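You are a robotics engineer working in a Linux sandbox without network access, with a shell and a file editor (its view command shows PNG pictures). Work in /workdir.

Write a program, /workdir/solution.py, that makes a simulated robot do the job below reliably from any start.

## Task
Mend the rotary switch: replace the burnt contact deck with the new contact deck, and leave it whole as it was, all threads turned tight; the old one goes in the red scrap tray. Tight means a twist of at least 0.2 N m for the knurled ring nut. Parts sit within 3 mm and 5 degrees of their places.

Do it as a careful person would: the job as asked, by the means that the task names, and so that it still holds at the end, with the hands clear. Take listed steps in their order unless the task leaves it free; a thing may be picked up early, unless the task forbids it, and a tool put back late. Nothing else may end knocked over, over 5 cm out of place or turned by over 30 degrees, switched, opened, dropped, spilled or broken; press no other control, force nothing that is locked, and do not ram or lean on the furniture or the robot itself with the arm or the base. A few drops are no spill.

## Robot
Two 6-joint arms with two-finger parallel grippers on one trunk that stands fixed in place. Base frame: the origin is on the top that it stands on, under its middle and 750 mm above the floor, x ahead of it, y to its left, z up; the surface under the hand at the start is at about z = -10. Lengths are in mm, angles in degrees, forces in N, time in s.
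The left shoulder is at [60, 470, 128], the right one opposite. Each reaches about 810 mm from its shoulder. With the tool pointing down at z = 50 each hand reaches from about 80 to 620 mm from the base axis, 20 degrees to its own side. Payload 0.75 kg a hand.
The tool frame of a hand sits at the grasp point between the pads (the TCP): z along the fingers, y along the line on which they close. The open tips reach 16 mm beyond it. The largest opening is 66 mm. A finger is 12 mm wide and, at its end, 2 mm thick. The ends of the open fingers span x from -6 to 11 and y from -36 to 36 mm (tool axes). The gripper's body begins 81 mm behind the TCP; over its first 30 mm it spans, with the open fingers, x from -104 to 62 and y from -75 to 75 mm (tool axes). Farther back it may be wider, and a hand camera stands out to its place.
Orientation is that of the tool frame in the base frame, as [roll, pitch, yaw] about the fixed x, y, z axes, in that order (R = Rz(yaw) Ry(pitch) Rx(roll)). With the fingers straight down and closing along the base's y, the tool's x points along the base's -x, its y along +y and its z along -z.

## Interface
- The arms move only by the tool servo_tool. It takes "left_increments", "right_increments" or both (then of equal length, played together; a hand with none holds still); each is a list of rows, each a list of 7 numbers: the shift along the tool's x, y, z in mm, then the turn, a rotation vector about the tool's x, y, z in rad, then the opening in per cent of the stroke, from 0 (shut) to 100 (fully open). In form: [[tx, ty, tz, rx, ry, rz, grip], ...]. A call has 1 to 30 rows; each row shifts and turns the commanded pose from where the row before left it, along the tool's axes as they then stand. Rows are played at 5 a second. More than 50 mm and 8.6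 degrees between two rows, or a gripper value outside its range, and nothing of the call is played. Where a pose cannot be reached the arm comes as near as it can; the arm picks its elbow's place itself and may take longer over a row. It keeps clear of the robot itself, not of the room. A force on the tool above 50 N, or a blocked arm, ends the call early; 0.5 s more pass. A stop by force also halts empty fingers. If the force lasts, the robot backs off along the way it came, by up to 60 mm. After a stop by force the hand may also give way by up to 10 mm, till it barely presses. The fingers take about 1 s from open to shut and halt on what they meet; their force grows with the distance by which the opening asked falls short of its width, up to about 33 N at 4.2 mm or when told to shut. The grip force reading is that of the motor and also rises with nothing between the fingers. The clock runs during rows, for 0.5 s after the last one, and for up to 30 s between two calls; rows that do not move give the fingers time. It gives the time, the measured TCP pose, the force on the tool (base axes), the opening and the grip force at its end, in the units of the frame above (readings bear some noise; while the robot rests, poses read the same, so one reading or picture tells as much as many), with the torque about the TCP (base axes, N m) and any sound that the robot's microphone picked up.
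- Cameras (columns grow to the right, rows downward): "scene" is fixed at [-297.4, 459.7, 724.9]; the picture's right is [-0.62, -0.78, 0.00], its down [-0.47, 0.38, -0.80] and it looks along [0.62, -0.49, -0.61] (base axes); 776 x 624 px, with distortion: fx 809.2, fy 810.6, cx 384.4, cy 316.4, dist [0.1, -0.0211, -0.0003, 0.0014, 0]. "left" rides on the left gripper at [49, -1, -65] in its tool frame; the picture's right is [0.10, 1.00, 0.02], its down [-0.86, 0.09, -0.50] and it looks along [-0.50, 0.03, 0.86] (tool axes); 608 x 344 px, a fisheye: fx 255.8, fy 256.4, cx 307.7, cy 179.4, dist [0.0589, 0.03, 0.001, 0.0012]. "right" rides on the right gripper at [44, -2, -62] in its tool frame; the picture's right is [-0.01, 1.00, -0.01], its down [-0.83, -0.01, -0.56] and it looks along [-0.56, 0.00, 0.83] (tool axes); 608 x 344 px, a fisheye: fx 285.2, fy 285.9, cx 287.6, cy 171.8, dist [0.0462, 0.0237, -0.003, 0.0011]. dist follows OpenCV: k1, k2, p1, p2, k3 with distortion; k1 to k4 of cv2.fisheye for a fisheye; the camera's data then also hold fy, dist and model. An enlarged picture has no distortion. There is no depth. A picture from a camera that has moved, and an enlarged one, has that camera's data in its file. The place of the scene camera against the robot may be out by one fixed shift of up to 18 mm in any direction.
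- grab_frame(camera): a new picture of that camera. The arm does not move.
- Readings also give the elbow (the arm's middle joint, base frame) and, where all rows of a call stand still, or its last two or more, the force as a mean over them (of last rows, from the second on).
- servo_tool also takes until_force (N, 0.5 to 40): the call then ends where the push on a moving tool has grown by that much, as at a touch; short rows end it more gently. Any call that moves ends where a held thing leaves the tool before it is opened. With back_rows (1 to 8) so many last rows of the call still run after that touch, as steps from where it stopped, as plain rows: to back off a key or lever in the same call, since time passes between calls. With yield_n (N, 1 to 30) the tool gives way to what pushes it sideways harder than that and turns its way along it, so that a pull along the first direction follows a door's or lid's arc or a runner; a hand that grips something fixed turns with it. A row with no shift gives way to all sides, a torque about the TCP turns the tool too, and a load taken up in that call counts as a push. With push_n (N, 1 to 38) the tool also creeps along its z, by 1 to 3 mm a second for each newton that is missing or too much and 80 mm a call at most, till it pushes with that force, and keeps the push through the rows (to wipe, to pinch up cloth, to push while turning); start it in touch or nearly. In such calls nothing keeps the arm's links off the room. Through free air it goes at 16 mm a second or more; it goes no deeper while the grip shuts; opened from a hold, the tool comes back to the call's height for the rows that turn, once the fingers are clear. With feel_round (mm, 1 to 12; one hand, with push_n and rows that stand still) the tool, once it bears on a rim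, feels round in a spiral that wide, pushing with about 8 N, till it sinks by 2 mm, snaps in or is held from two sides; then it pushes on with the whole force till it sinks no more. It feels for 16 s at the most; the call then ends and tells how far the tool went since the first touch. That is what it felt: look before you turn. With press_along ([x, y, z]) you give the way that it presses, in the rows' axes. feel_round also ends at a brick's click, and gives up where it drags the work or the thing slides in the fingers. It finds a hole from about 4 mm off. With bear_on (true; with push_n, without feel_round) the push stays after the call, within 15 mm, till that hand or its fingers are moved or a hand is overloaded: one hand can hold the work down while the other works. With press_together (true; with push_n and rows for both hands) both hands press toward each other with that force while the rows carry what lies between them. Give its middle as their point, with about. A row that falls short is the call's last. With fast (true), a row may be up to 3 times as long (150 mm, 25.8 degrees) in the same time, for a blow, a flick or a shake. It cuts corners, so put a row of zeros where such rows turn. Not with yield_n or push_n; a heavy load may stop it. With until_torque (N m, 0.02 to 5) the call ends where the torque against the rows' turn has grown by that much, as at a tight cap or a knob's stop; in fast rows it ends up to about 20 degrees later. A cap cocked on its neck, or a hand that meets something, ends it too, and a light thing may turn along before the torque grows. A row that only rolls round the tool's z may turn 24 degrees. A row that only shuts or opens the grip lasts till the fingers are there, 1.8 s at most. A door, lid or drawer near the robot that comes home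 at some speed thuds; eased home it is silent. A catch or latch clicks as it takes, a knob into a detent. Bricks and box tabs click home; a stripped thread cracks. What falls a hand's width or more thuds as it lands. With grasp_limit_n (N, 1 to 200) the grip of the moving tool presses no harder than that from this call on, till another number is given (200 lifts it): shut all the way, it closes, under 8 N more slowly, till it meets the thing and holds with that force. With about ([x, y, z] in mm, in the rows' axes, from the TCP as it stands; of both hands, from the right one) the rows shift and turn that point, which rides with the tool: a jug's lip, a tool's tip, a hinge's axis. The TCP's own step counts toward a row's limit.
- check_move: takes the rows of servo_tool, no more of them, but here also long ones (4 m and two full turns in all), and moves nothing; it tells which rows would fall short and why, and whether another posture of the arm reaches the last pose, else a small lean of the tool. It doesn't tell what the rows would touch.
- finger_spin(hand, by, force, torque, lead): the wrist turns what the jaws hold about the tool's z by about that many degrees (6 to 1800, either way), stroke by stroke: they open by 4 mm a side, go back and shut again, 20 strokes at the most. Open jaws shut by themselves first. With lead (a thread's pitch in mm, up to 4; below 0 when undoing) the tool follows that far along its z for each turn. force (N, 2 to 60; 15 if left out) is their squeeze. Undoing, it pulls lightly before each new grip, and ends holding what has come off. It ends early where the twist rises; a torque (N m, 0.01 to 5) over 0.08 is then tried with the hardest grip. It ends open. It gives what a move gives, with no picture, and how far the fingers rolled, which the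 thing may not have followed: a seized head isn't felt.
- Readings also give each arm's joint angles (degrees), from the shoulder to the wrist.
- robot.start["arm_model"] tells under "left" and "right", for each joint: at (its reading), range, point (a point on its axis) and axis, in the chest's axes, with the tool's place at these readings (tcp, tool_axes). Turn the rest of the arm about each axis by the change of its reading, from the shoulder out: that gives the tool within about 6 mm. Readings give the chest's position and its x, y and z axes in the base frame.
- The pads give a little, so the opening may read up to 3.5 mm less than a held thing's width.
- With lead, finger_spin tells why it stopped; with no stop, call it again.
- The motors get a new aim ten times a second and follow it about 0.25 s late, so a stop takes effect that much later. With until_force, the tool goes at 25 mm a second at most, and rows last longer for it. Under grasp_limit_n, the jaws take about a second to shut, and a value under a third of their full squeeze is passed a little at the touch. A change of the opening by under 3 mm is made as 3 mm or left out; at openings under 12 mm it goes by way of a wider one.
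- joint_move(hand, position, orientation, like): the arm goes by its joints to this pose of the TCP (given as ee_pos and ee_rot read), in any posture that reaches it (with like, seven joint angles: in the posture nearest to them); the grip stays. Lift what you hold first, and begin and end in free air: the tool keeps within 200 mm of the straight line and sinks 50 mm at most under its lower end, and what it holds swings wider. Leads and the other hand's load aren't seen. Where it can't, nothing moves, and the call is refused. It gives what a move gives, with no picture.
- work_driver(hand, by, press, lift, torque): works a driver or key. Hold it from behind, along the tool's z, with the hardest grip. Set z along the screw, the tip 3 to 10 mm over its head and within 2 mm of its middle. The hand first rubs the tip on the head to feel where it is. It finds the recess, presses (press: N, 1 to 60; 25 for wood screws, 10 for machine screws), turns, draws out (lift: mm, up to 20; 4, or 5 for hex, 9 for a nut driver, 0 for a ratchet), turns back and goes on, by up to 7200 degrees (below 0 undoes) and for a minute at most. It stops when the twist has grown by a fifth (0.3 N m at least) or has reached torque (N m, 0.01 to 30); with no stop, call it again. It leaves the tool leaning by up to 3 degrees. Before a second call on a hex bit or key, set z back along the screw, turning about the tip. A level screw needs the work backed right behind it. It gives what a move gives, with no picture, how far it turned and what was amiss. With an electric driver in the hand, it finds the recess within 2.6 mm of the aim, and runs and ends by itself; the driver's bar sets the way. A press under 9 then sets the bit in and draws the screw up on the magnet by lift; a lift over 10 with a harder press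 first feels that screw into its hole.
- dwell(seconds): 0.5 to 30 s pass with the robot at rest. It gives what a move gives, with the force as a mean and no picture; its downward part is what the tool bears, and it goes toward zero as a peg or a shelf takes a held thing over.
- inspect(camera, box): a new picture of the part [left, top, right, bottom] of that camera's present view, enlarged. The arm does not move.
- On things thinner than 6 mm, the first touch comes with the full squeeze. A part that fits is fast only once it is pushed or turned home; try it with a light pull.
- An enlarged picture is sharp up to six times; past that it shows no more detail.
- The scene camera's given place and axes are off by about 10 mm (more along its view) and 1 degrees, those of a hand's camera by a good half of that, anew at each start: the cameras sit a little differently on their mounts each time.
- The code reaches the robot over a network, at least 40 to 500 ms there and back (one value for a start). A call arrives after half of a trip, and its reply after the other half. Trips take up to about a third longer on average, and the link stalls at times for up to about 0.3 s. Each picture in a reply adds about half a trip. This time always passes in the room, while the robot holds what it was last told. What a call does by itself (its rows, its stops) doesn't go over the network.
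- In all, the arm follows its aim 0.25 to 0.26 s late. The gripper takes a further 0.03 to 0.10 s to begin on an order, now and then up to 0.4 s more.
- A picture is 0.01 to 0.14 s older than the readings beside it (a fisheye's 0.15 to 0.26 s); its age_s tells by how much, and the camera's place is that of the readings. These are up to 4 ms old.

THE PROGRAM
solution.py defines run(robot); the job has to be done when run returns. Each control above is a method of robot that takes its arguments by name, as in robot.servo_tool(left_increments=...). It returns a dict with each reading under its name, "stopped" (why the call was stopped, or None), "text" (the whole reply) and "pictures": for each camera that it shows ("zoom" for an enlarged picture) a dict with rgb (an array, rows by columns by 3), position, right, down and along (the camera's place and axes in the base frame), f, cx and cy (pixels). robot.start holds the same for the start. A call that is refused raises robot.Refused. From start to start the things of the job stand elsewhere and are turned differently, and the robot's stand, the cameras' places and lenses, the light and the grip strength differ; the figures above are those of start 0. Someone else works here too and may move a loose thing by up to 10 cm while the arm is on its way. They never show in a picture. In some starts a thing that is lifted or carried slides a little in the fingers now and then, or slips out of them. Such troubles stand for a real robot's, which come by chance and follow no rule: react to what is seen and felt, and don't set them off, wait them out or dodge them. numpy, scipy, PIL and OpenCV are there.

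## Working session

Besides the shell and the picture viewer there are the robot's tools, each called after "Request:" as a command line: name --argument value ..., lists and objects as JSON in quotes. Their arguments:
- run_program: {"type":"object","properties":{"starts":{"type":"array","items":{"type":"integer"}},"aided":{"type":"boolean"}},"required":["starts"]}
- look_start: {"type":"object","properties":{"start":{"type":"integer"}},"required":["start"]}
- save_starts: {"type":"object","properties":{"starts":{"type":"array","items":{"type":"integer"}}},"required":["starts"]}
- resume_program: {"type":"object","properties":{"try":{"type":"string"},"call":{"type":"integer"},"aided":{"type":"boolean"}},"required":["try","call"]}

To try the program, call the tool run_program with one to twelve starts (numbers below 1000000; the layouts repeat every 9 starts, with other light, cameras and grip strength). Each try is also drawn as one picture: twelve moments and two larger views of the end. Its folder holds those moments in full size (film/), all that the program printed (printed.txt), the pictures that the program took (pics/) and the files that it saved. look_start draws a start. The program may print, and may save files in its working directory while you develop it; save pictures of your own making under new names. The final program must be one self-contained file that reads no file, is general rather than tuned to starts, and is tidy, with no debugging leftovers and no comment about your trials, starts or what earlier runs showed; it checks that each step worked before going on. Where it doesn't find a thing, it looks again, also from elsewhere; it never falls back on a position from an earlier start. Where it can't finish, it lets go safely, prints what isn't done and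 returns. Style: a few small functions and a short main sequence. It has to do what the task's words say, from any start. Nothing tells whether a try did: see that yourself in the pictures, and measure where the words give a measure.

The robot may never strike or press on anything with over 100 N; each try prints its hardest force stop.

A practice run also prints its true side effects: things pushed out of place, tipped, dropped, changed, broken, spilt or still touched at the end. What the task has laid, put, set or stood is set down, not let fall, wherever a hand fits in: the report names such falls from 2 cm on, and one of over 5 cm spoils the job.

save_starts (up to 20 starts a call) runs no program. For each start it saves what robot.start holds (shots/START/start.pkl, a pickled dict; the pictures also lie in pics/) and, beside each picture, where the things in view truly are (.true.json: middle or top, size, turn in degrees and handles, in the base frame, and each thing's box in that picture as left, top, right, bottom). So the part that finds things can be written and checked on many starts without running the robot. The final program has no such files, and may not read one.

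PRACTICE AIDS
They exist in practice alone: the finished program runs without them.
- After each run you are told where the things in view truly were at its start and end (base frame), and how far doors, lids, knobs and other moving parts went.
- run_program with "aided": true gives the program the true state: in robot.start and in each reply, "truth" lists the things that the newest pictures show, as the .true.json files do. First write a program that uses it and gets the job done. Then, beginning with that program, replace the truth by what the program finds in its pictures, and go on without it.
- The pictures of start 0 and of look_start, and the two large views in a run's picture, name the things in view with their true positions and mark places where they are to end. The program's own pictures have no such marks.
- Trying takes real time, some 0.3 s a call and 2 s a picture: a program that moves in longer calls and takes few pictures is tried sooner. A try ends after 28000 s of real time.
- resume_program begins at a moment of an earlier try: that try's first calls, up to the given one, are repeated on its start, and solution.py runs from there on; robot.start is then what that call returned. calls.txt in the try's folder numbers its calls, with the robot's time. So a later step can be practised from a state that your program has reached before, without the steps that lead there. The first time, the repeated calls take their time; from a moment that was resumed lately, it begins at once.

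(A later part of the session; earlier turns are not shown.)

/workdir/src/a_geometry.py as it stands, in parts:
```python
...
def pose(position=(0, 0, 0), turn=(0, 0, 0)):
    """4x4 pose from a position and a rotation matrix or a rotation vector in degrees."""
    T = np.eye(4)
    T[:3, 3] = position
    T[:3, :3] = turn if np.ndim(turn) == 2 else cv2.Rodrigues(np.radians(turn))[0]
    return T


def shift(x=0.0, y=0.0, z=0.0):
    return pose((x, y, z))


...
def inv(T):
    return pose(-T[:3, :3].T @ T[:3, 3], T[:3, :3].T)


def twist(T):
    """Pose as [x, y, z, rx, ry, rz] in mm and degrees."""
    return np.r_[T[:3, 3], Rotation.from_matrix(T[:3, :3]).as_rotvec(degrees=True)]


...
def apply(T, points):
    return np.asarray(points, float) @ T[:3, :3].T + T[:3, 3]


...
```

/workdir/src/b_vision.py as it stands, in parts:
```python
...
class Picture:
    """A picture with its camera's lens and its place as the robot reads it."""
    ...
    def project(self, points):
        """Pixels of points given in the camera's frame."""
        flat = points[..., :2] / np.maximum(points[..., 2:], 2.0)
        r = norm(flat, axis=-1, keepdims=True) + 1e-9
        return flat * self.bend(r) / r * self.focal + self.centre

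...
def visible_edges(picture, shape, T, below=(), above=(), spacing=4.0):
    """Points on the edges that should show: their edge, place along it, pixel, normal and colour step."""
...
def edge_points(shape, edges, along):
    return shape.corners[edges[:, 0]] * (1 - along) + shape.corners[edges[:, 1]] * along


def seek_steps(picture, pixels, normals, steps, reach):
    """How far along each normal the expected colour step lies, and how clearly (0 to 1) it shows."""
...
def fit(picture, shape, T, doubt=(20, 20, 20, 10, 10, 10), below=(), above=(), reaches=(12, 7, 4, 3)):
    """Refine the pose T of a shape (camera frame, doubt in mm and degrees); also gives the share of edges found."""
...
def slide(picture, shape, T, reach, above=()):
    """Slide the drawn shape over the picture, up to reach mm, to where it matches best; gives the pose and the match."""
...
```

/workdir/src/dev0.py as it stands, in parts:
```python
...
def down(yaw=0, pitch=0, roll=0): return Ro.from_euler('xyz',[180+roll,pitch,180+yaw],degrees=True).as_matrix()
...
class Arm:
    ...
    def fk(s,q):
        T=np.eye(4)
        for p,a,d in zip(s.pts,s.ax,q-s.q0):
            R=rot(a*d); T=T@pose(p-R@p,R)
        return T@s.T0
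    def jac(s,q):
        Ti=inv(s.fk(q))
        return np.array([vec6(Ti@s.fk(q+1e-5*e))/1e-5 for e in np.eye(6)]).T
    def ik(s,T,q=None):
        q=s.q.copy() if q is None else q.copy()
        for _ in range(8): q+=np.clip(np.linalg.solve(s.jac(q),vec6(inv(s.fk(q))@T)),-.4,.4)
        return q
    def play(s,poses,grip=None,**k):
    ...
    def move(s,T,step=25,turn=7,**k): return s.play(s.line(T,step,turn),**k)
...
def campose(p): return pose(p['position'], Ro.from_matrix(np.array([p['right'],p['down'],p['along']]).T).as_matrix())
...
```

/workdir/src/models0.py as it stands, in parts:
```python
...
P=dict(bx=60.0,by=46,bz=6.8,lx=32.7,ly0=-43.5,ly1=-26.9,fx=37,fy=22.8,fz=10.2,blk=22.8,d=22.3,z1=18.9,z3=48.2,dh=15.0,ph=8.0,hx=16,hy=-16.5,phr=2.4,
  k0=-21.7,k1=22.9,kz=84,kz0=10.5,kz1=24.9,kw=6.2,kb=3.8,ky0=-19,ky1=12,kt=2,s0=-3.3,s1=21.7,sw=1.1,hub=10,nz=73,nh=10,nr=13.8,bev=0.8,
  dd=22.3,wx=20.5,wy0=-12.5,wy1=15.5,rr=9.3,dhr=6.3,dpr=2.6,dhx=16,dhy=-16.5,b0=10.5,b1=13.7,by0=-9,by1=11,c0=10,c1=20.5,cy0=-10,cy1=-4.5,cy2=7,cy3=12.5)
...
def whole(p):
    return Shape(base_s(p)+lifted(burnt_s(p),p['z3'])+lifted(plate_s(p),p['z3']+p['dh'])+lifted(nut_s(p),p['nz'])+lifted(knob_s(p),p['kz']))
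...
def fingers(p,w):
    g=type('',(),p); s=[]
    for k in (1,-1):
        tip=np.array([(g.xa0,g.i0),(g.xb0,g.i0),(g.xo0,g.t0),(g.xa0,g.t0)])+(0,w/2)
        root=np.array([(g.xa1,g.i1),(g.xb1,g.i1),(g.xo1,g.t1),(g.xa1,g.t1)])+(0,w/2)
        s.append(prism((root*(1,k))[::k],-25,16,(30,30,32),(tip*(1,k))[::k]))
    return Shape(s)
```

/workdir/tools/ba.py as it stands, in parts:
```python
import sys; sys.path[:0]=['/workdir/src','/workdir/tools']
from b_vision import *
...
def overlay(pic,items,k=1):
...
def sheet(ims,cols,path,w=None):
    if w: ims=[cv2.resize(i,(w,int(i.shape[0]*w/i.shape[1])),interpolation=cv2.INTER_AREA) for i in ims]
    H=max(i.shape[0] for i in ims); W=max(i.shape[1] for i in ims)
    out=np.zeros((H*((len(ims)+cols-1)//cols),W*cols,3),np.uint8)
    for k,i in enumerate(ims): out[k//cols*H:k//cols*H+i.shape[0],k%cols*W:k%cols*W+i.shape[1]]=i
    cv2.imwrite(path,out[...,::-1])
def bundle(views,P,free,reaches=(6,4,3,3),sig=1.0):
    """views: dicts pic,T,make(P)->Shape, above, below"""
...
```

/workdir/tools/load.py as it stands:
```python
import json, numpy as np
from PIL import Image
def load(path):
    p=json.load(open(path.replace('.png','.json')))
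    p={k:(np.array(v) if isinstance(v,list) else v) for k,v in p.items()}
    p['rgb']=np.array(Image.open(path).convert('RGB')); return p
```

View /tmp/a.png

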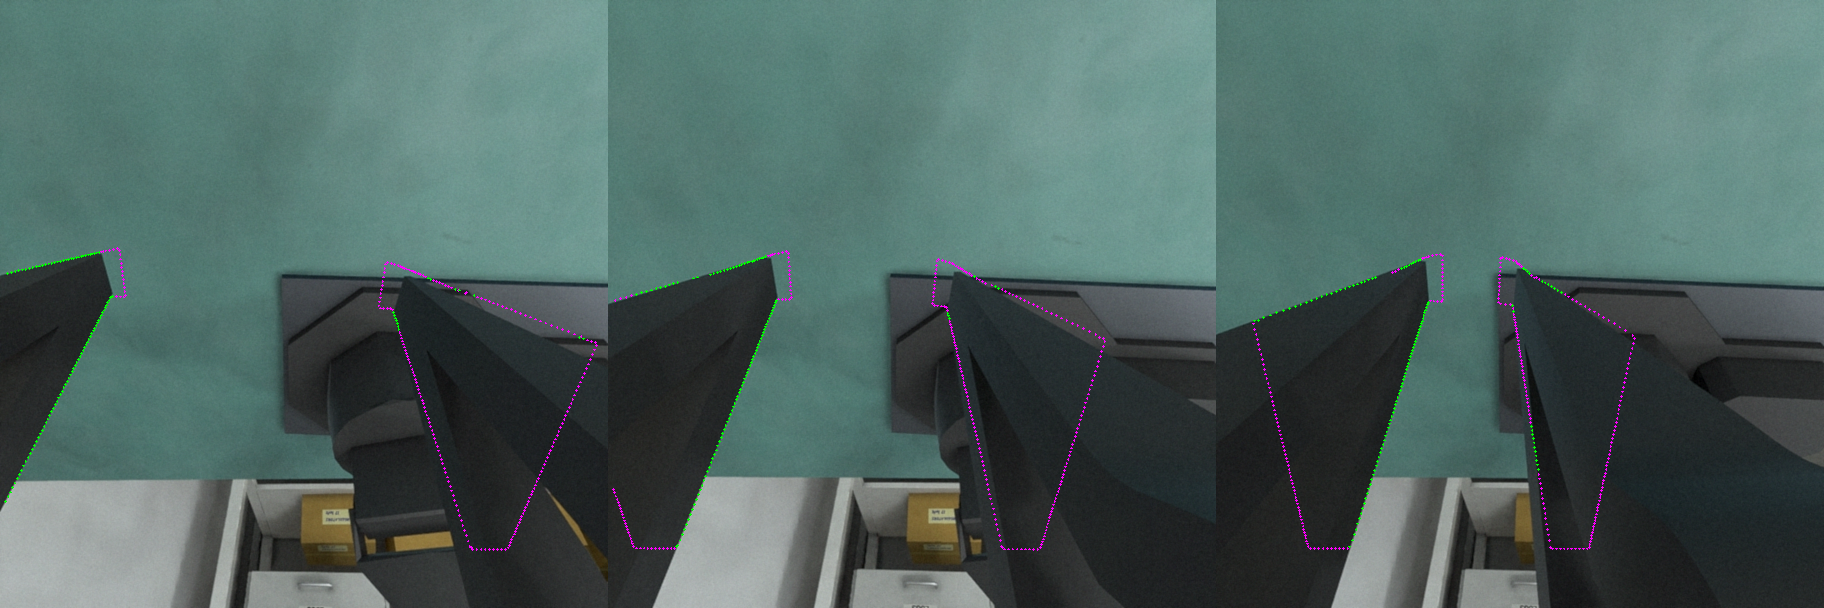

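```bash
cd /workdir; cat >> src/models0.py <<'EOF'
P.update({'lz': 1.71, 'sz': 0.69, 'bc': 2.3, 'bx': 60.67, 'by': 46.69, 'bz': 5.91, 'lx': 32.72, 'ly0': -43.95, 'ly1': -26.84, 'fx': 37.31, 'fy': 23.36, 'fz': 9.82, 'blk': 22.3, 'd': 22.28, 'z1': 19.04, 'z3': 48.63, 'dh': 14.97, 'ph': 7.89, 'hx': 15.89, 'hy': -16.01, 'phr': 2.41, 'k0': -21.3, 'k1': 22.97, 'kz0': 12.51, 'kz1': 25.96, 'kw': 6.22, 'kb': 3.6, 'ky0': -18.64, 'ky1': 13.29, 'kt': 1.67, 's0': -2.97, 's1': 21.68, 'sw': 1.11, 'hub': 10.14, 'nz': 72.29, 'nh': 10.1, 'nr': 13.63, 'kz': 82.82})
P.update({'dz': 0.59, 'wx': 20.53, 'wy0': -11.6, 'wy1': 15.2, 'rr': 9.43, 'dhr': 6.22, 'dpr': 2.45, 'dhx': 15.82, 'dhy': -15.88, 'b0': 10.18, 'b1': 13.46, 'by0': -8.57, 'by1': 11.24, 'c0': 9.81, 'c1': 20.55, 'cy0': -9.39, 'cy1': -4.39, 'cy2': 7.15, 'cy3': 12.16})
EOF
cat > solution.py <<'EOF'
import sys; sys.path.insert(0,'/workdir/src')
from dev0 import *
def run(robot):
    for side,k in (('left',1),('right',-1)):
        a=Arm(robot,side)
        a.move(pose([240,200*k,280],down(0,-20)),step=40); a.play([a.cmd]*3)
        X=inv(a.T)@campose(robot.grab_frame(camera=side)['pictures'][side]); out=[]
        for g in (100,55,20):
            a.play([a.cmd]*3,grip=g); out.append((a.w,X,robot.inspect(camera=side,box=[132,0,476,344])['pictures']['zoom']))
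        pickle.dump(out,open(side+'.pkl','wb'))
    robot.grab_frame(camera='scene')
EOF
```

```text
(no output)
```

Request:
run_program --starts '[0,1,2,3,4,5,6,7,8]' --aided true

```text
start 0: the program ran to its end; ended at 15 s after 19 calls; force stops 0; side effects: none; picture: runs/006_start0/film.png
truly, at the start (base frame, mm): new contact deck middle [193.0, -26.0, -2.0], turned -24.0 degrees; scale plate middle [300.0, 106.0, 60.0], turned -82.0 degrees; knurled ring nut middle [300.0, 106.0, 71.0], turned -3.0 degrees; pointer knob middle [301.0, 106.0, 90.0], turned -82.0 degrees; burnt contact deck middle [300.0, 106.0, 48.0], turned -82.0 degrees; red scrap tray top [287.0, -186.0, -6.0], turned -86.0 degrees; switch leaflet middle [494.0, 223.0, 114.0], turned -85.0 degrees; red scrap tray middle [287.0, -186.0, 1.0], turned -86.0 degrees
truly, at the end (base frame, mm): new contact deck middle [193.0, -26.0, -2.0], turned -24.0 degrees; scale plate middle [300.0, 106.0, 60.0], turned -82.0 degrees; knurled ring nut middle [300.0, 106.0, 71.0], turned -3.0 degrees; pointer knob middle [301.0, 106.0, 90.0], turned -82.0 degrees; burnt contact deck middle [300.0, 106.0, 48.0], turned -82.0 degrees; red scrap tray top [287.0, -186.0, -6.0], turned -86.0 degrees; red scrap tray middle [287.0, -186.0, 1.0], turned -86.0 degrees; switch leaflet middle [494.0, 223.0, 114.0], turned -85.0 degrees

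start 1: the program ran to its end; ended at 18 s after 19 calls; force stops 0; side effects: none; picture: runs/006_start1/film.png
truly, at the start (base frame, mm): new contact deck middle [185.0, -53.0, 2.0], turned -48.0 degrees; scale plate middle [296.0, 90.0, 61.0], turned -84.0 degrees; knurled ring nut middle [296.0, 90.0, 72.0], turned -5.0 degrees; pointer knob middle [297.0, 90.0, 90.0], turned -84.0 degrees; burnt contact deck middle [296.0, 90.0, 50.0], turned -84.0 degrees; red scrap tray top [277.0, -198.0, -2.0], turned -100.0 degrees; red scrap tray middle [277.0, -198.0, 6.0], turned -100.0 degrees; switch leaflet middle [552.0, 61.0, 122.0], turned -89.0 degrees
truly, at the end (base frame, mm): new contact deck middle [185.0, -53.0, 2.0], turned -48.0 degrees; scale plate middle [296.0, 90.0, 61.0], turned -84.0 degrees; knurled ring nut middle [296.0, 90.0, 72.0], turned -5.0 degrees; pointer knob middle [297.0, 90.0, 90.0], turned -84.0 degrees; burnt contact deck middle [296.0, 90.0, 50.0], turned -84.0 degrees; red scrap tray top [277.0, -198.0, -2.0], turned -100.0 degrees; red scrap tray middle [277.0, -198.0, 6.0], turned -100.0 degrees; switch leaflet middle [552.0, 61.0, 122.0], turned -89.0 degrees

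start 2: the program ran to its end; ended at 20 s after 19 calls; force stops 0; side effects: none; picture: runs/006_start2/film.png
truly, at the start (base frame, mm): new contact deck middle [242.0, -172.0, -1.0], turned -74.0 degrees; scale plate middle [307.0, -19.0, 60.0], turned -104.0 degrees; knurled ring nut middle [307.0, -19.0, 70.0], turned -162.0 degrees; pointer knob middle [308.0, -19.0, 89.0], turned -104.0 degrees; burnt contact deck middle [307.0, -19.0, 48.0], turned -104.0 degrees; red scrap tray top [246.0, -361.0, -5.0], turned -79.0 degrees; red scrap tray middle [246.0, -361.0, 2.0], turned -79.0 degrees
truly, at the end (base frame, mm): new contact deck middle [242.0, -172.0, -1.0], turned -74.0 degrees; scale plate middle [307.0, -19.0, 60.0], turned -104.0 degrees; knurled ring nut middle [307.0, -19.0, 70.0], turned -162.0 degrees; pointer knob middle [308.0, -19.0, 89.0], turned -104.0 degrees; burnt contact deck middle [307.0, -19.0, 48.0], turned -104.0 degrees; red scrap tray top [246.0, -361.0, -5.0], turned -79.0 degrees; red scrap tray middle [246.0, -361.0, 2.0], turned -79.0 degrees; switch leaflet middle [533.0, 47.0, 132.0], turned -95.0 degrees

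start 3: the program ran to its end; ended at 16 s after 19 calls; force stops 0; side effects: none; picture: runs/006_start3/film.png
truly, at the start (base frame, mm): new contact deck middle [114.0, -14.0, 5.0], turned -70.0 degrees; scale plate middle [305.0, 25.0, 65.0], turned -102.0 degrees; knurled ring nut middle [305.0, 25.0, 75.0], turned 155.0 degrees; pointer knob middle [306.0, 25.0, 94.0], turned -102.0 degrees; burnt contact deck middle [305.0, 25.0, 54.0], turned -102.0 degrees; red scrap tray top [335.0, -136.0, 2.0], turned -99.0 degrees; red scrap tray middle [335.0, -136.0, 10.0], turned -99.0 degrees; switch leaflet middle [592.0, 64.0, 121.0], turned -100.0 degrees
truly, at the end (base frame, mm): new contact deck middle [114.0, -14.0, 5.0], turned -70.0 degrees; scale plate middle [305.0, 25.0, 65.0], turned -102.0 degrees; knurled ring nut middle [305.0, 25.0, 75.0], turned 155.0 degrees; pointer knob middle [306.0, 25.0, 94.0], turned -102.0 degrees; burnt contact deck middle [305.0, 25.0, 54.0], turned -102.0 degrees; red scrap tray top [335.0, -136.0, 2.0], turned -99.0 degrees; red scrap tray middle [335.0, -136.0, 10.0], turned -99.0 degrees; switch leaflet middle [592.0, 64.0, 121.0], turned -100.0 degrees

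start 4: the program ran to its end; ended at 17 s after 19 calls; force stops 0; side effects: none; picture: runs/006_start4/film.png
truly, at the start (base frame, mm): new contact deck middle [176.0, -25.0, 2.0], turned -53.0 degrees; scale plate middle [240.0, 93.0, 66.0], turned -76.0 degrees; knurled ring nut middle [240.0, 93.0, 77.0], turned 163.0 degrees; pointer knob middle [240.0, 94.0, 97.0], turned -76.0 degrees; burnt contact deck middle [240.0, 93.0, 54.0], turned -76.0 degrees; red scrap tray top [369.0, -160.0, -2.0], turned -91.0 degrees; switch leaflet middle [440.0, 226.0, 132.0], turned -71.0 degrees; red scrap tray middle [369.0, -160.0, 5.0], turned -91.0 degrees
truly, at the end (base frame, mm): new contact deck middle [176.0, -25.0, 2.0], turned -53.0 degrees; scale plate middle [240.0, 93.0, 66.0], turned -76.0 degrees; knurled ring nut middle [240.0, 93.0, 77.0], turned 163.0 degrees; pointer knob middle [240.0, 94.0, 97.0], turned -76.0 degrees; burnt contact deck middle [240.0, 93.0, 54.0], turned -76.0 degrees; red scrap tray top [369.0, -160.0, -2.0], turned -91.0 degrees; switch leaflet middle [440.0, 226.0, 132.0], turned -71.0 degrees; red scrap tray middle [369.0, -160.0, 5.0], turned -91.0 degrees

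start 5: the program ran to its end; ended at 16 s after 19 calls; force stops 0; side effects: none; picture: runs/006_start5/film.png
truly, at the start (base frame, mm): new contact deck middle [133.0, -4.0, 2.0], turned -87.0 degrees; scale plate middle [298.0, 71.0, 64.0], turned -86.0 degrees; knurled ring nut middle [298.0, 71.0, 75.0], turned -127.0 degrees; pointer knob middle [298.0, 71.0, 94.0], turned -86.0 degrees; burnt contact deck middle [298.0, 71.0, 52.0], turned -86.0 degrees; red scrap tray top [392.0, -260.0, -2.0], turned -68.0 degrees; switch leaflet middle [498.0, 184.0, 132.0], turned -69.0 degrees; red scrap tray middle [392.0, -260.0, 5.0], turned -68.0 degrees
truly, at the end (base frame, mm): new contact deck middle [133.0, -4.0, 2.0], turned -87.0 degrees; scale plate middle [298.0, 71.0, 64.0], turned -86.0 degrees; knurled ring nut middle [298.0, 71.0, 75.0], turned -127.0 degrees; pointer knob middle [298.0, 71.0, 94.0], turned -86.0 degrees; burnt contact deck middle [298.0, 71.0, 52.0], turned -86.0 degrees; switch leaflet middle [498.0, 184.0, 132.0], turned -69.0 degrees; red scrap tray middle [392.0, -260.0, 5.0], turned -68.0 degrees

start 6: the program ran to its end; ended at 16 s after 19 calls; force stops 0; side effects: none; picture: runs/006_start6/film.png
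truly, at the start (base frame, mm): new contact deck middle [200.0, -138.0, 4.0], turned -80.0 degrees; scale plate middle [310.0, 11.0, 64.0], turned -101.0 degrees; knurled ring nut middle [310.0, 11.0, 73.0], turned 38.0 degrees; pointer knob middle [311.0, 11.0, 93.0], turned -101.0 degrees; burnt contact deck middle [310.0, 11.0, 52.0], turned -101.0 degrees; red scrap tray top [435.0, -273.0, 0.0], turned -128.0 degrees; switch leaflet middle [477.0, 76.0, 134.0], turned -100.0 degrees; red scrap tray middle [435.0, -273.0, 8.0], turned -128.0 degrees
truly, at the end (base frame, mm): new contact deck middle [200.0, -138.0, 4.0], turned -80.0 degrees; scale plate middle [310.0, 11.0, 64.0], turned -101.0 degrees; knurled ring nut middle [310.0, 11.0, 73.0], turned 38.0 degrees; pointer knob middle [311.0, 11.0, 93.0], turned -101.0 degrees; burnt contact deck middle [310.0, 11.0, 52.0], turned -101.0 degrees; red scrap tray top [435.0, -273.0, 0.0], turned -128.0 degrees; switch leaflet middle [477.0, 76.0, 134.0], turned -100.0 degrees; red scrap tray middle [435.0, -273.0, 8.0], turned -128.0 degrees

start 7: the program ran to its end; ended at 19 s after 19 calls; force stops 0; side effects: none; picture: runs/006_start7/film.png
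truly, at the start (base frame, mm): new contact deck middle [119.0, -58.0, 4.0], turned -100.0 degrees; scale plate middle [326.0, 17.0, 65.0], turned -100.0 degrees; knurled ring nut middle [326.0, 17.0, 76.0], turned 168.0 degrees; pointer knob middle [327.0, 17.0, 94.0], turned -100.0 degrees; burnt contact deck middle [326.0, 17.0, 53.0], turned -100.0 degrees; red scrap tray top [364.0, -238.0, 0.0], turned -105.0 degrees; switch leaflet middle [506.0, 65.0, 134.0], turned -98.0 degrees; red scrap tray middle [364.0, -238.0, 8.0], turned -105.0 degrees
truly, at the end (base frame, mm): new contact deck middle [119.0, -58.0, 4.0], turned -100.0 degrees; scale plate middle [326.0, 17.0, 65.0], turned -100.0 degrees; knurled ring nut middle [326.0, 17.0, 76.0], turned 168.0 degrees; pointer knob middle [327.0, 17.0, 94.0], turned -100.0 degrees; burnt contact deck middle [326.0, 17.0, 53.0], turned -100.0 degrees; red scrap tray top [364.0, -238.0, 0.0], turned -105.0 degrees; red scrap tray middle [364.0, -238.0, 8.0], turned -105.0 degrees; switch leaflet middle [506.0, 65.0, 134.0], turned -98.0 degrees

start 8: the program ran to its end; ended at 16 s after 19 calls; force stops 0; side effects: none; picture: runs/006_start8/film.png
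truly, at the start (base frame, mm): new contact deck middle [248.0, -45.0, 1.0], turned -114.0 degrees; scale plate middle [292.0, 84.0, 61.0], turned -87.0 degrees; knurled ring nut middle [292.0, 84.0, 72.0], turned -58.0 degrees; pointer knob middle [293.0, 84.0, 90.0], turned -87.0 degrees; burnt contact deck middle [292.0, 84.0, 49.0], turned -87.0 degrees; red scrap tray top [411.0, -163.0, -3.0], turned -88.0 degrees; switch leaflet middle [485.0, 187.0, 122.0], turned -78.0 degrees; red scrap tray middle [411.0, -163.0, 5.0], turned -88.0 degrees
truly, at the end (base frame, mm): new contact deck middle [248.0, -45.0, 1.0], turned -114.0 degrees; scale plate middle [292.0, 84.0, 61.0], turned -87.0 degrees; knurled ring nut middle [292.0, 84.0, 72.0], turned -58.0 degrees; pointer knob middle [293.0, 84.0, 90.0], turned -87.0 degrees; burnt contact deck middle [292.0, 84.0, 49.0], turned -87.0 degrees; red scrap tray top [411.0, -163.0, -3.0], turned -88.0 degrees; switch leaflet middle [485.0, 187.0, 122.0], turned -78.0 degrees; red scrap tray middle [411.0, -163.0, 5.0], turned -88.0 degrees
```

```bash
cd /workdir; mkdir -p data/wide; for i in 0 1 2 3 4 5 6 7 8; do mkdir -p data/wide/$i; cp runs/006_start$i/*.pkl data/wide/$i/; cp runs/006_start$i/pics/*_{left,right,scene}.{png,json} data/wide/$i/; done; ls data/wide/0
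cat > /tmp/ba3.py <<'EOF'
import sys; sys.path[:0]=['/workdir/src','/workdir/tools']
from ba import *; from models0 import *; import glob,time,pickle
F.update(xa0=-4.8,xb0=4.8,xo0=4.8,t0=1.3,xa1=-12,xb1=19,xo1=19,t1=19,i1=2)
sets=[]
for i in range(9):
    for a in ('left','right'):
        d=pickle.load(open(f'data/wide/{i}/{a}.pkl','rb')); X=d[0][1]; ws=[x[0] for x in d]; pics=[Picture(x[2]) for x in d]
        sh=fingers(F,ws[0]); best=[]
        for dz in (-14,-7,0,7,14):
            T,m=slide(pics[0],sh,shift(z=dz)@inv(X),15)
            best.append(fit(pics[0],sh,T,(10,10,10,.01,.01,.01),reaches=(20,12,7,4)))
        T,q=max(best,key=lambda r:r[1]); 
        sets.append(dict(n=(i,a),X=X,ws=ws,pics=pics,x=np.r_[inv(T)[:3,3]-X[:3,3],0,0,0]))
names='xb0 t0 i0 xa1 xb1 t1 i1 xo1'.split()
def cam(s,x): return inv(pose(s['X'][:3,3]+x[:3],(pose(turn=x[3:])@s['X'])[:3,:3]))
def shp(f,w): return fingers({**f,'xa0':-f['xb0'],'xo0':f['xb0']},w)
for reach in (16,12,8,6,4,3,3):
    A=[];b=[];W=[];own=[]
    for i,s in enumerate(sets):
        T=cam(s,s['x'])
        for pic,w in zip(s['pics'],s['ws']):
            sh=shp(F,w); e,al,px,n,st=visible_edges(pic,sh,T,spacing=2.5); k=edge_points(sh,e,al)[:,2]>-12
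            e,al,px,n,st=e[k],al[k],px[k],n[k],st[k]; o,c=seek_steps(pic,px,n,st,reach)
            f=lambda T,sh:((pic.project(apply(T,edge_points(sh,e,al)))-px)*n).sum(1)/.01
            Jm=np.zeros((len(e),len(names)+6*len(sets)))
            for k,nm in enumerate(names): Jm[:,k]=f(T,shp({**F,nm:F[nm]+.01},w))
            for k in range(6): Jm[:,len(names)+6*i+k]=f(cam(s,s['x']+.01*np.eye(6)[k]),sh)
            A.append(Jm);b.append(o);W.append(c*np.where(edge_points(sh,e,al)[:,2]>15.9,4,1));own.append(np.full(len(o),i))
    A,b,W,own=map(np.concatenate,(A,b,W,own)); x=np.zeros(A.shape[1])
    pr=np.r_[np.full(len(names),.1),np.tile([.01,.01,.01,3,3,3],len(sets))]*reach**2; x0=np.r_[np.zeros(len(names)),-np.concatenate([s['x'] for s in sets])]
    for width in np.geomspace(reach,max(.7,reach/3),6):
        w=W/(1+((A@x-b)/width)**2)**2; x=np.linalg.solve((A.T*w)@A+np.diag(pr),(A.T*w)@b+pr*x0)
    for k,nm in enumerate(names): F[nm]+=x[k]
    for i,s in enumerate(sets): s['x']=s['x']+x[len(names)+6*i:][:6]
    r=A@x-b; print(reach,np.median(np.abs(r)).round(2),{k:round(float(F[k]),2) for k in names})
for i,s in enumerate(sets): print(s['n'],s['x'],np.mean(np.abs(r[own==i])<1).round(2))
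E=[s['x'] for s in sets]; print(np.mean(E,0),np.std(E,0))
sheet([overlay(s['pics'][k],[(shp(F,s['ws'][k]),cam(s,s['x']))])[150:] for s,k in ((sets[0],0),(sets[5],1),(sets[8],2))],3,'/tmp/a.png')
EOF
python3 /tmp/ba3.py
```

```text
000_left.json
000_left.png
000_right.json
000_right.png
000_scene.json
000_scene.png
003_left.json
003_left.png
013_right.json
013_right.png
021_scene.json
021_scene.png
left.pkl
right.pkl
16 0.26 {'xb0': 5.17, 't0': 1.4, 'i0': -0.04, 'xa1': -18.25, 'xb1': 19.54, 't1': 19.89, 'i1': 3.65, 'xo1': 13.54}
12 0.23 {'xb0': 5.12, 't0': 1.19, 'i0': -0.08, 'xa1': -19.93, 'xb1': 18.78, 't1': 20.0, 'i1': 4.12, 'xo1': 13.07}
8 0.19 {'xb0': 5.11, 't0': 1.16, 'i0': -0.08, 'xa1': -20.08, 'xb1': 18.51, 't1': 20.17, 'i1': 4.14, 'xo1': 12.94}
6 0.18 {'xb0': 5.1, 't0': 1.18, 'i0': -0.08, 'xa1': -20.06, 'xb1': 18.52, 't1': 20.18, 'i1': 4.14, 'xo1': 12.94}
4 0.17 {'xb0': 5.09, 't0': 1.23, 'i0': -0.08, 'xa1': -20.03, 'xb1': 18.62, 't1': 20.16, 'i1': 4.13, 'xo1': 12.97}
3 0.16 {'xb0': 5.08, 't0': 1.27, 'i0': -0.08, 'xa1': -20.02, 'xb1': 18.75, 't1': 20.12, 'i1': 4.13, 'xo1': 13.01}
3 0.16 {'xb0': 5.07, 't0': 1.28, 'i0': -0.08, 'xa1': -20.01, 'xb1': 18.81, 't1': 20.09, 'i1': 4.13, 'xo1': 13.02}
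(0, 'left') [ 2.04 -0.19 -8.31  0.13 -0.03 -0.51] 0.91
(0, 'right') [-9.05 -8.96  8.16  0.53 -0.12  0.05] 0.84
(1, 'left') [-9.92  6.24  7.57 -0.54  0.05  0.07] 0.92
(1, 'right') [-3.31  2.13 -0.75  0.16 -0.51  0.09] 0.96
(2, 'left') [-3.69  4.05 -1.52 -0.12 -0.03 -0.23] 0.89
(2, 'right') [ 1.51 -5.44  3.49 -0.02 -0.16  0.02] 0.94
(3, 'left') [-0.98  6.08 -7.39  0.17 -0.01  0.36] 0.99
(3, 'right') [ 7.35 -6.39 -7.21 -0.25  0.38 -0.13] 0.96
(4, 'left') [-2.03  3.49  3.9   0.18 -0.21 -0.34] 0.96
(4, 'right') [ 0.01 -3.6   5.04  0.26  0.13  0.37] 1.0
(5, 'left') [-3.6   2.9  -1.32  0.4   0.31 -0.67] 0.3
(5, 'right') [-5.55 -3.41  4.18 -0.14  0.4  -0.  ] 0.92
(6, 'left') [-8.07  5.1   2.51 -0.16  0.08 -0.1 ] 0.94
(6, 'right') [-3.93  2.92 -2.05 -0.41 -0.11  0.26] 0.94
(7, 'left') [ 2.2   0.8  -2.17  0.06  0.07  0.08] 0.95
(7, 'right') [-5.2  -2.27  0.11  0.45 -0.48 -0.31] 0.94
(8, 'left') [-6.6   4.09  8.6  -0.17 -0.17  0.28] 0.89
(8, 'right') [-4.02  2.56  4.02  0.07 -0.17  0.61] 0.95
[-2.93  0.56  0.94  0.03 -0.03 -0.  ] [4.29 4.41 5.08 0.28 0.24 0.32]
```

View /tmp/a.png

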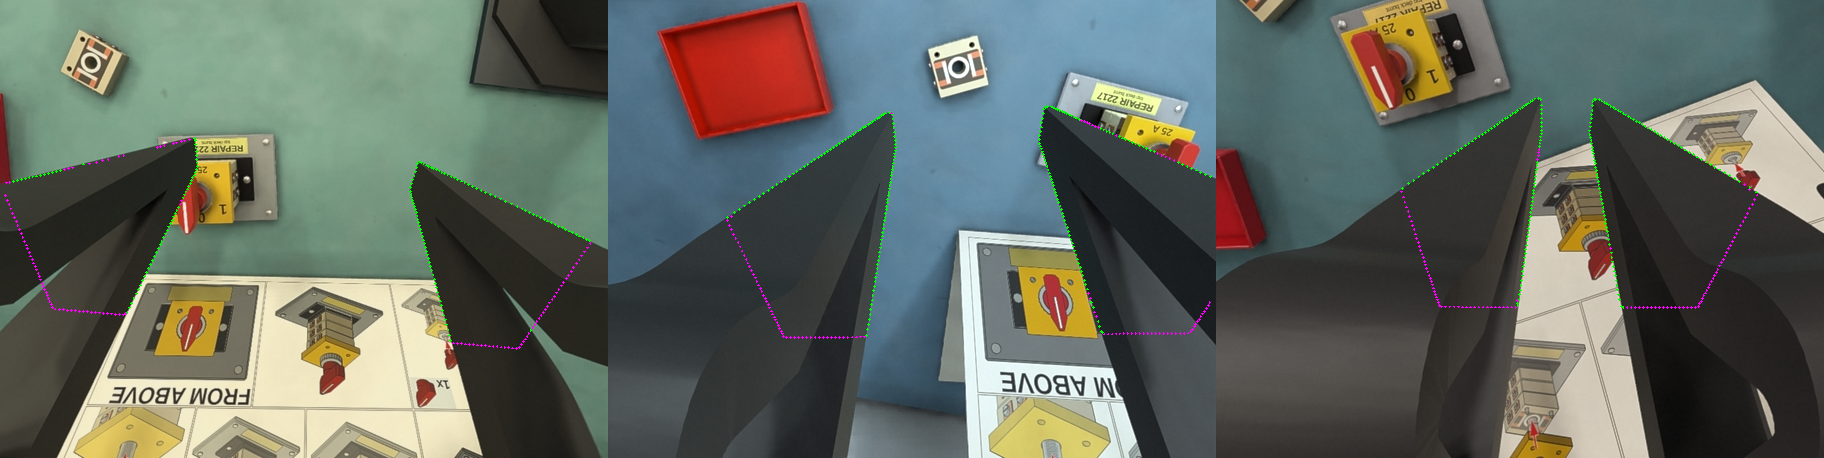

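```bash
cd /workdir
cat > /tmp/sc.py <<'EOF'
import sys; sys.path[:0]=['/workdir/src','/workdir/tools']
from ba import *; from models0 import *; import glob,time,pickle
fs=sorted(glob.glob('data/survey1/*zoom.png'))
X0=pickle.load(open('data/wide/1/left.pkl','rb'))[0][1]
X=pose(X0[:3,3]+[-7.42,6.24,7.57],(pose(turn=[-.54,.05,.07])@X0)[:3,:3])
S=pose([296,90,-6],[0,0,-84]); V=[]; sh=whole(P)
for f in fs[5:18]:
    pic=Picture(load(f)); T,m=slide(pic,sh,inv(pic.place)@S,30); T,q=fit(pic,sh,T,reaches=(24,16,10,6,3))
    V.append((pic.place@inv(X0),T))
def tool(x,T): return pose(x[:3],[0,0,x[3]])@inv(pose(T[:3,3]*x[4],T[:3,:3]))@inv(X)
for sub in (range(13),[0,4,5,9,10,11,12]):
    r=least_squares(lambda x:np.concatenate([tool(x,V[i][1])[:3,3]-V[i][0][:3,3] for i in sub]),[296,90,-6,-84,1]); print(r.x)
    for R,T in V: print(R[:3,3],tool(r.x,T)[:3,3]-R[:3,3],twist(tool(r.x,T)@inv(R))[3:])
EOF
python3 /tmp/sc.py
```

```text
[291.56  86.44  -3.25 -86.42   0.99]
[262.27  88.7  177.27] [-0.38  0.69 -0.05] [ 2.79 -1.89 -5.94]
[313.07  84.97 179.87] [-2.06 -1.65 -0.72] [ 2.15 -1.21 -5.79]
[203.69  85.91 133.78] [1.74 0.33 3.34] [ 3.12 -2.49 -5.84]
[226.7  152.83 138.37] [ 3.39  1.5  -0.51] [ 3.52 -2.75 -6.22]
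[270.39 108.54 176.58] [0.67 1.69 0.29] [ 2.83 -1.64 -6.04]
[289.19 120.46 176.46] [1.89 1.37 0.5 ] [ 2.88 -1.6  -6.01]
[292.09 182.25 138.48] [-0.68  0.3  -3.89] [ 2.89 -1.71 -6.97]
[294.47 212.13 108.42] [-4.94 -3.6  -2.93] [ 2.14 -1.83 -7.3 ]
[293.06  72.97 179.09] [-1.17 -0.67  3.23] [ 2.88 -1.05 -5.16]
[313.77 114.79 165.83] [2.44 0.19 0.54] [ 2.93 -1.27 -6.07]
[278.37 114.16 167.43] [0.89 1.65 0.35] [ 2.8  -1.59 -6.11]
[270.31  74.14 177.49] [-0.88 -0.31 -0.08] [ 2.78 -1.97 -5.92]
[286.75  60.61 176.43] [-0.91 -1.51 -0.06] [ 2.85 -1.85 -5.82]
[290.83  86.64   1.04 -84.81   0.98]
[262.27  88.7  177.27] [ 0.3  -0.11 -0.29] [ 2.81 -1.85 -4.33]
[313.07  84.97 179.87] [-2.61 -0.96 -1.25] [ 2.17 -1.18 -4.18]
[203.69  85.91 133.78] [ 4.02 -2.02  4.47] [ 3.16 -2.44 -4.23]
[226.7  152.83 138.37] [ 2.77 -2.36  0.53] [ 3.56 -2.7  -4.61]
[270.39 108.54 176.58] [0.2  0.16 0.02] [ 2.85 -1.6  -4.43]
[289.19 120.46 176.46] [0.05 0.05 0.19] [ 2.9  -1.56 -4.4 ]
[292.09 182.25 138.48] [-4.28 -2.64 -2.84] [ 2.91 -1.67 -5.36]
[294.47 212.13 108.42] [-9.25 -7.22 -0.81] [ 2.17 -1.8  -5.69]
[293.06  72.97 179.09] [-1.63 -0.57  2.61] [ 2.89 -1.01 -3.55]
[313.77 114.79 165.83] [-0.23  0.05  0.43] [ 2.95 -1.23 -4.46]
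[278.37 114.16 167.43] [-0.12  0.16  0.22] [ 2.82 -1.55 -4.5 ]
[270.31  74.14 177.49] [ 0.06 -0.17 -0.31] [ 2.81 -1.93 -4.31]
[286.75  60.61 176.43] [-0.26 -0.14 -0.26] [ 2.88 -1.8  -4.21]
```

```bash
cd /workdir; python3 -c "import matplotlib; print(matplotlib.__version__)"; cat > solution.py <<'EOF'
import sys; sys.path.insert(0,'/workdir/src')
from dev0 import *
def run(robot):
    a=Arm(robot,'left')
    T=pose([220,150,150],down())
    a.move(T); a.play([T]*3)
    q=a.ik(T); out=[]
    amp=np.array([.6,2,-1.6,1.2,1.4,.6])
    for u in np.r_[np.linspace(0,1,20),np.linspace(1,-1,40),np.linspace(-1,1,40)]:
        a.play([a.fk(q+np.radians(u*amp))]); out.append(np.r_[u*amp,np.degrees(a.ik(a.T)-q),np.degrees(a.q-q),a.jac(q).T@np.r_[a.T[:3,:3].T@a.F/1000,a.T[:3,:3].T@a.M]])
    np.save('sweep.npy',out)
EOF
cat > tools/plot.py <<'EOF'
import numpy as np, cv2
def panel(series,title,w=500,h=260):
    im=np.full((h,w,3),255,np.uint8); lo=min(np.min(s) for s in series); hi=max(np.max(s) for s in series)+1e-9
    for s,c in zip(series,[(0,0,0),(0,0,255),(255,0,0),(0,160,0),(200,0,200),(0,160,200)]):
        p=np.c_[np.linspace(5,w-5,len(s)),h-5-(np.array(s)-lo)/(hi-lo)*(h-25)].astype(np.int32); cv2.polylines(im,[p],False,c)
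    cv2.putText(im,f'{title} [{lo:.2f},{hi:.2f}]',(5,14),0,.5,(0,0,0)); return im
def grid(ps,cols,path):
    ps=ps+[ps[0]*0]*(-len(ps)%cols); cv2.imwrite(path,np.vstack([np.hstack(ps[i:i+cols]) for i in range(0,len(ps),cols)]))
EOF
```

```text
Traceback (most recent call last):
  File "<string>", line 1, in <module>
    import matplotlib; print(matplotlib.__version__)
    ^^^^^^^^^^^^^^^^^
ModuleNotFoundError: No module named 'matplotlib'
```

Request:
run_program --starts '[1,4]' --aided true

```text
start 1: the program ran to its end; ended at 95 s after 102 calls; force stops 0; side effects: none; picture: runs/007_start1/film.png
truly, at the start (base frame, mm): new contact deck middle [185.0, -53.0, 2.0], turned -48.0 degrees; scale plate middle [296.0, 90.0, 61.0], turned -84.0 degrees; knurled ring nut middle [296.0, 90.0, 72.0], turned -5.0 degrees; pointer knob middle [297.0, 90.0, 90.0], turned -84.0 degrees; burnt contact deck middle [296.0, 90.0, 50.0], turned -84.0 degrees; red scrap tray top [277.0, -198.0, -2.0], turned -100.0 degrees; red scrap tray middle [277.0, -198.0, 6.0], turned -100.0 degrees; switch leaflet middle [552.0, 61.0, 122.0], turned -89.0 degrees
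truly, at the end (base frame, mm): new contact deck middle [185.0, -53.0, 2.0], turned -48.0 degrees; scale plate middle [296.0, 90.0, 61.0], turned -84.0 degrees; knurled ring nut middle [296.0, 90.0, 72.0], turned -5.0 degrees; pointer knob middle [297.0, 90.0, 90.0], turned -84.0 degrees; burnt contact deck middle [296.0, 90.0, 50.0], turned -84.0 degrees; red scrap tray top [277.0, -198.0, -2.0], turned -100.0 degrees; red scrap tray middle [277.0, -198.0, 6.0], turned -100.0 degrees; switch leaflet middle [552.0, 61.0, 122.0], turned -89.0 degrees

start 4: the program ran to its end; ended at 91 s after 102 calls; force stops 0; side effects: none; picture: runs/007_start4/film.png
truly, at the start (base frame, mm): new contact deck middle [176.0, -25.0, 2.0], turned -53.0 degrees; scale plate middle [240.0, 93.0, 66.0], turned -76.0 degrees; knurled ring nut middle [240.0, 93.0, 77.0], turned 163.0 degrees; pointer knob middle [240.0, 94.0, 97.0], turned -76.0 degrees; burnt contact deck middle [240.0, 93.0, 54.0], turned -76.0 degrees; red scrap tray top [369.0, -160.0, -2.0], turned -91.0 degrees; switch leaflet middle [440.0, 226.0, 132.0], turned -71.0 degrees; red scrap tray middle [369.0, -160.0, 5.0], turned -91.0 degrees
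truly, at the end (base frame, mm): new contact deck middle [176.0, -25.0, 2.0], turned -53.0 degrees; scale plate middle [240.0, 93.0, 66.0], turned -76.0 degrees; knurled ring nut middle [240.0, 93.0, 77.0], turned 163.0 degrees; pointer knob middle [240.0, 94.0, 97.0], turned -76.0 degrees; burnt contact deck middle [240.0, 93.0, 54.0], turned -76.0 degrees; red scrap tray top [369.0, -160.0, -2.0], turned -91.0 degrees; switch leaflet middle [440.0, 226.0, 132.0], turned -71.0 degrees; red scrap tray middle [369.0, -160.0, 5.0], turned -91.0 degrees
```

```bash
cd /workdir; python3 -c "
import sys; sys.path.insert(0,'tools')
from plot import *; import glob
ps=[]
for f in sorted(glob.glob('runs/007*/sweep.npy')):
    d=np.load(f)
    for j in range(6):
        k=np.polyfit(d[:,j]-d[:,6+j],d[:,18+j],1)
        ps.append(panel([d[:,j],d[:,6+j],d[:,j]-d[:,6+j]],f'J{j} k={k[0]:.2f},{k[1]:.2f}'))
grid(ps,3,'/tmp/a.png')"
```

```text
(no output)
```

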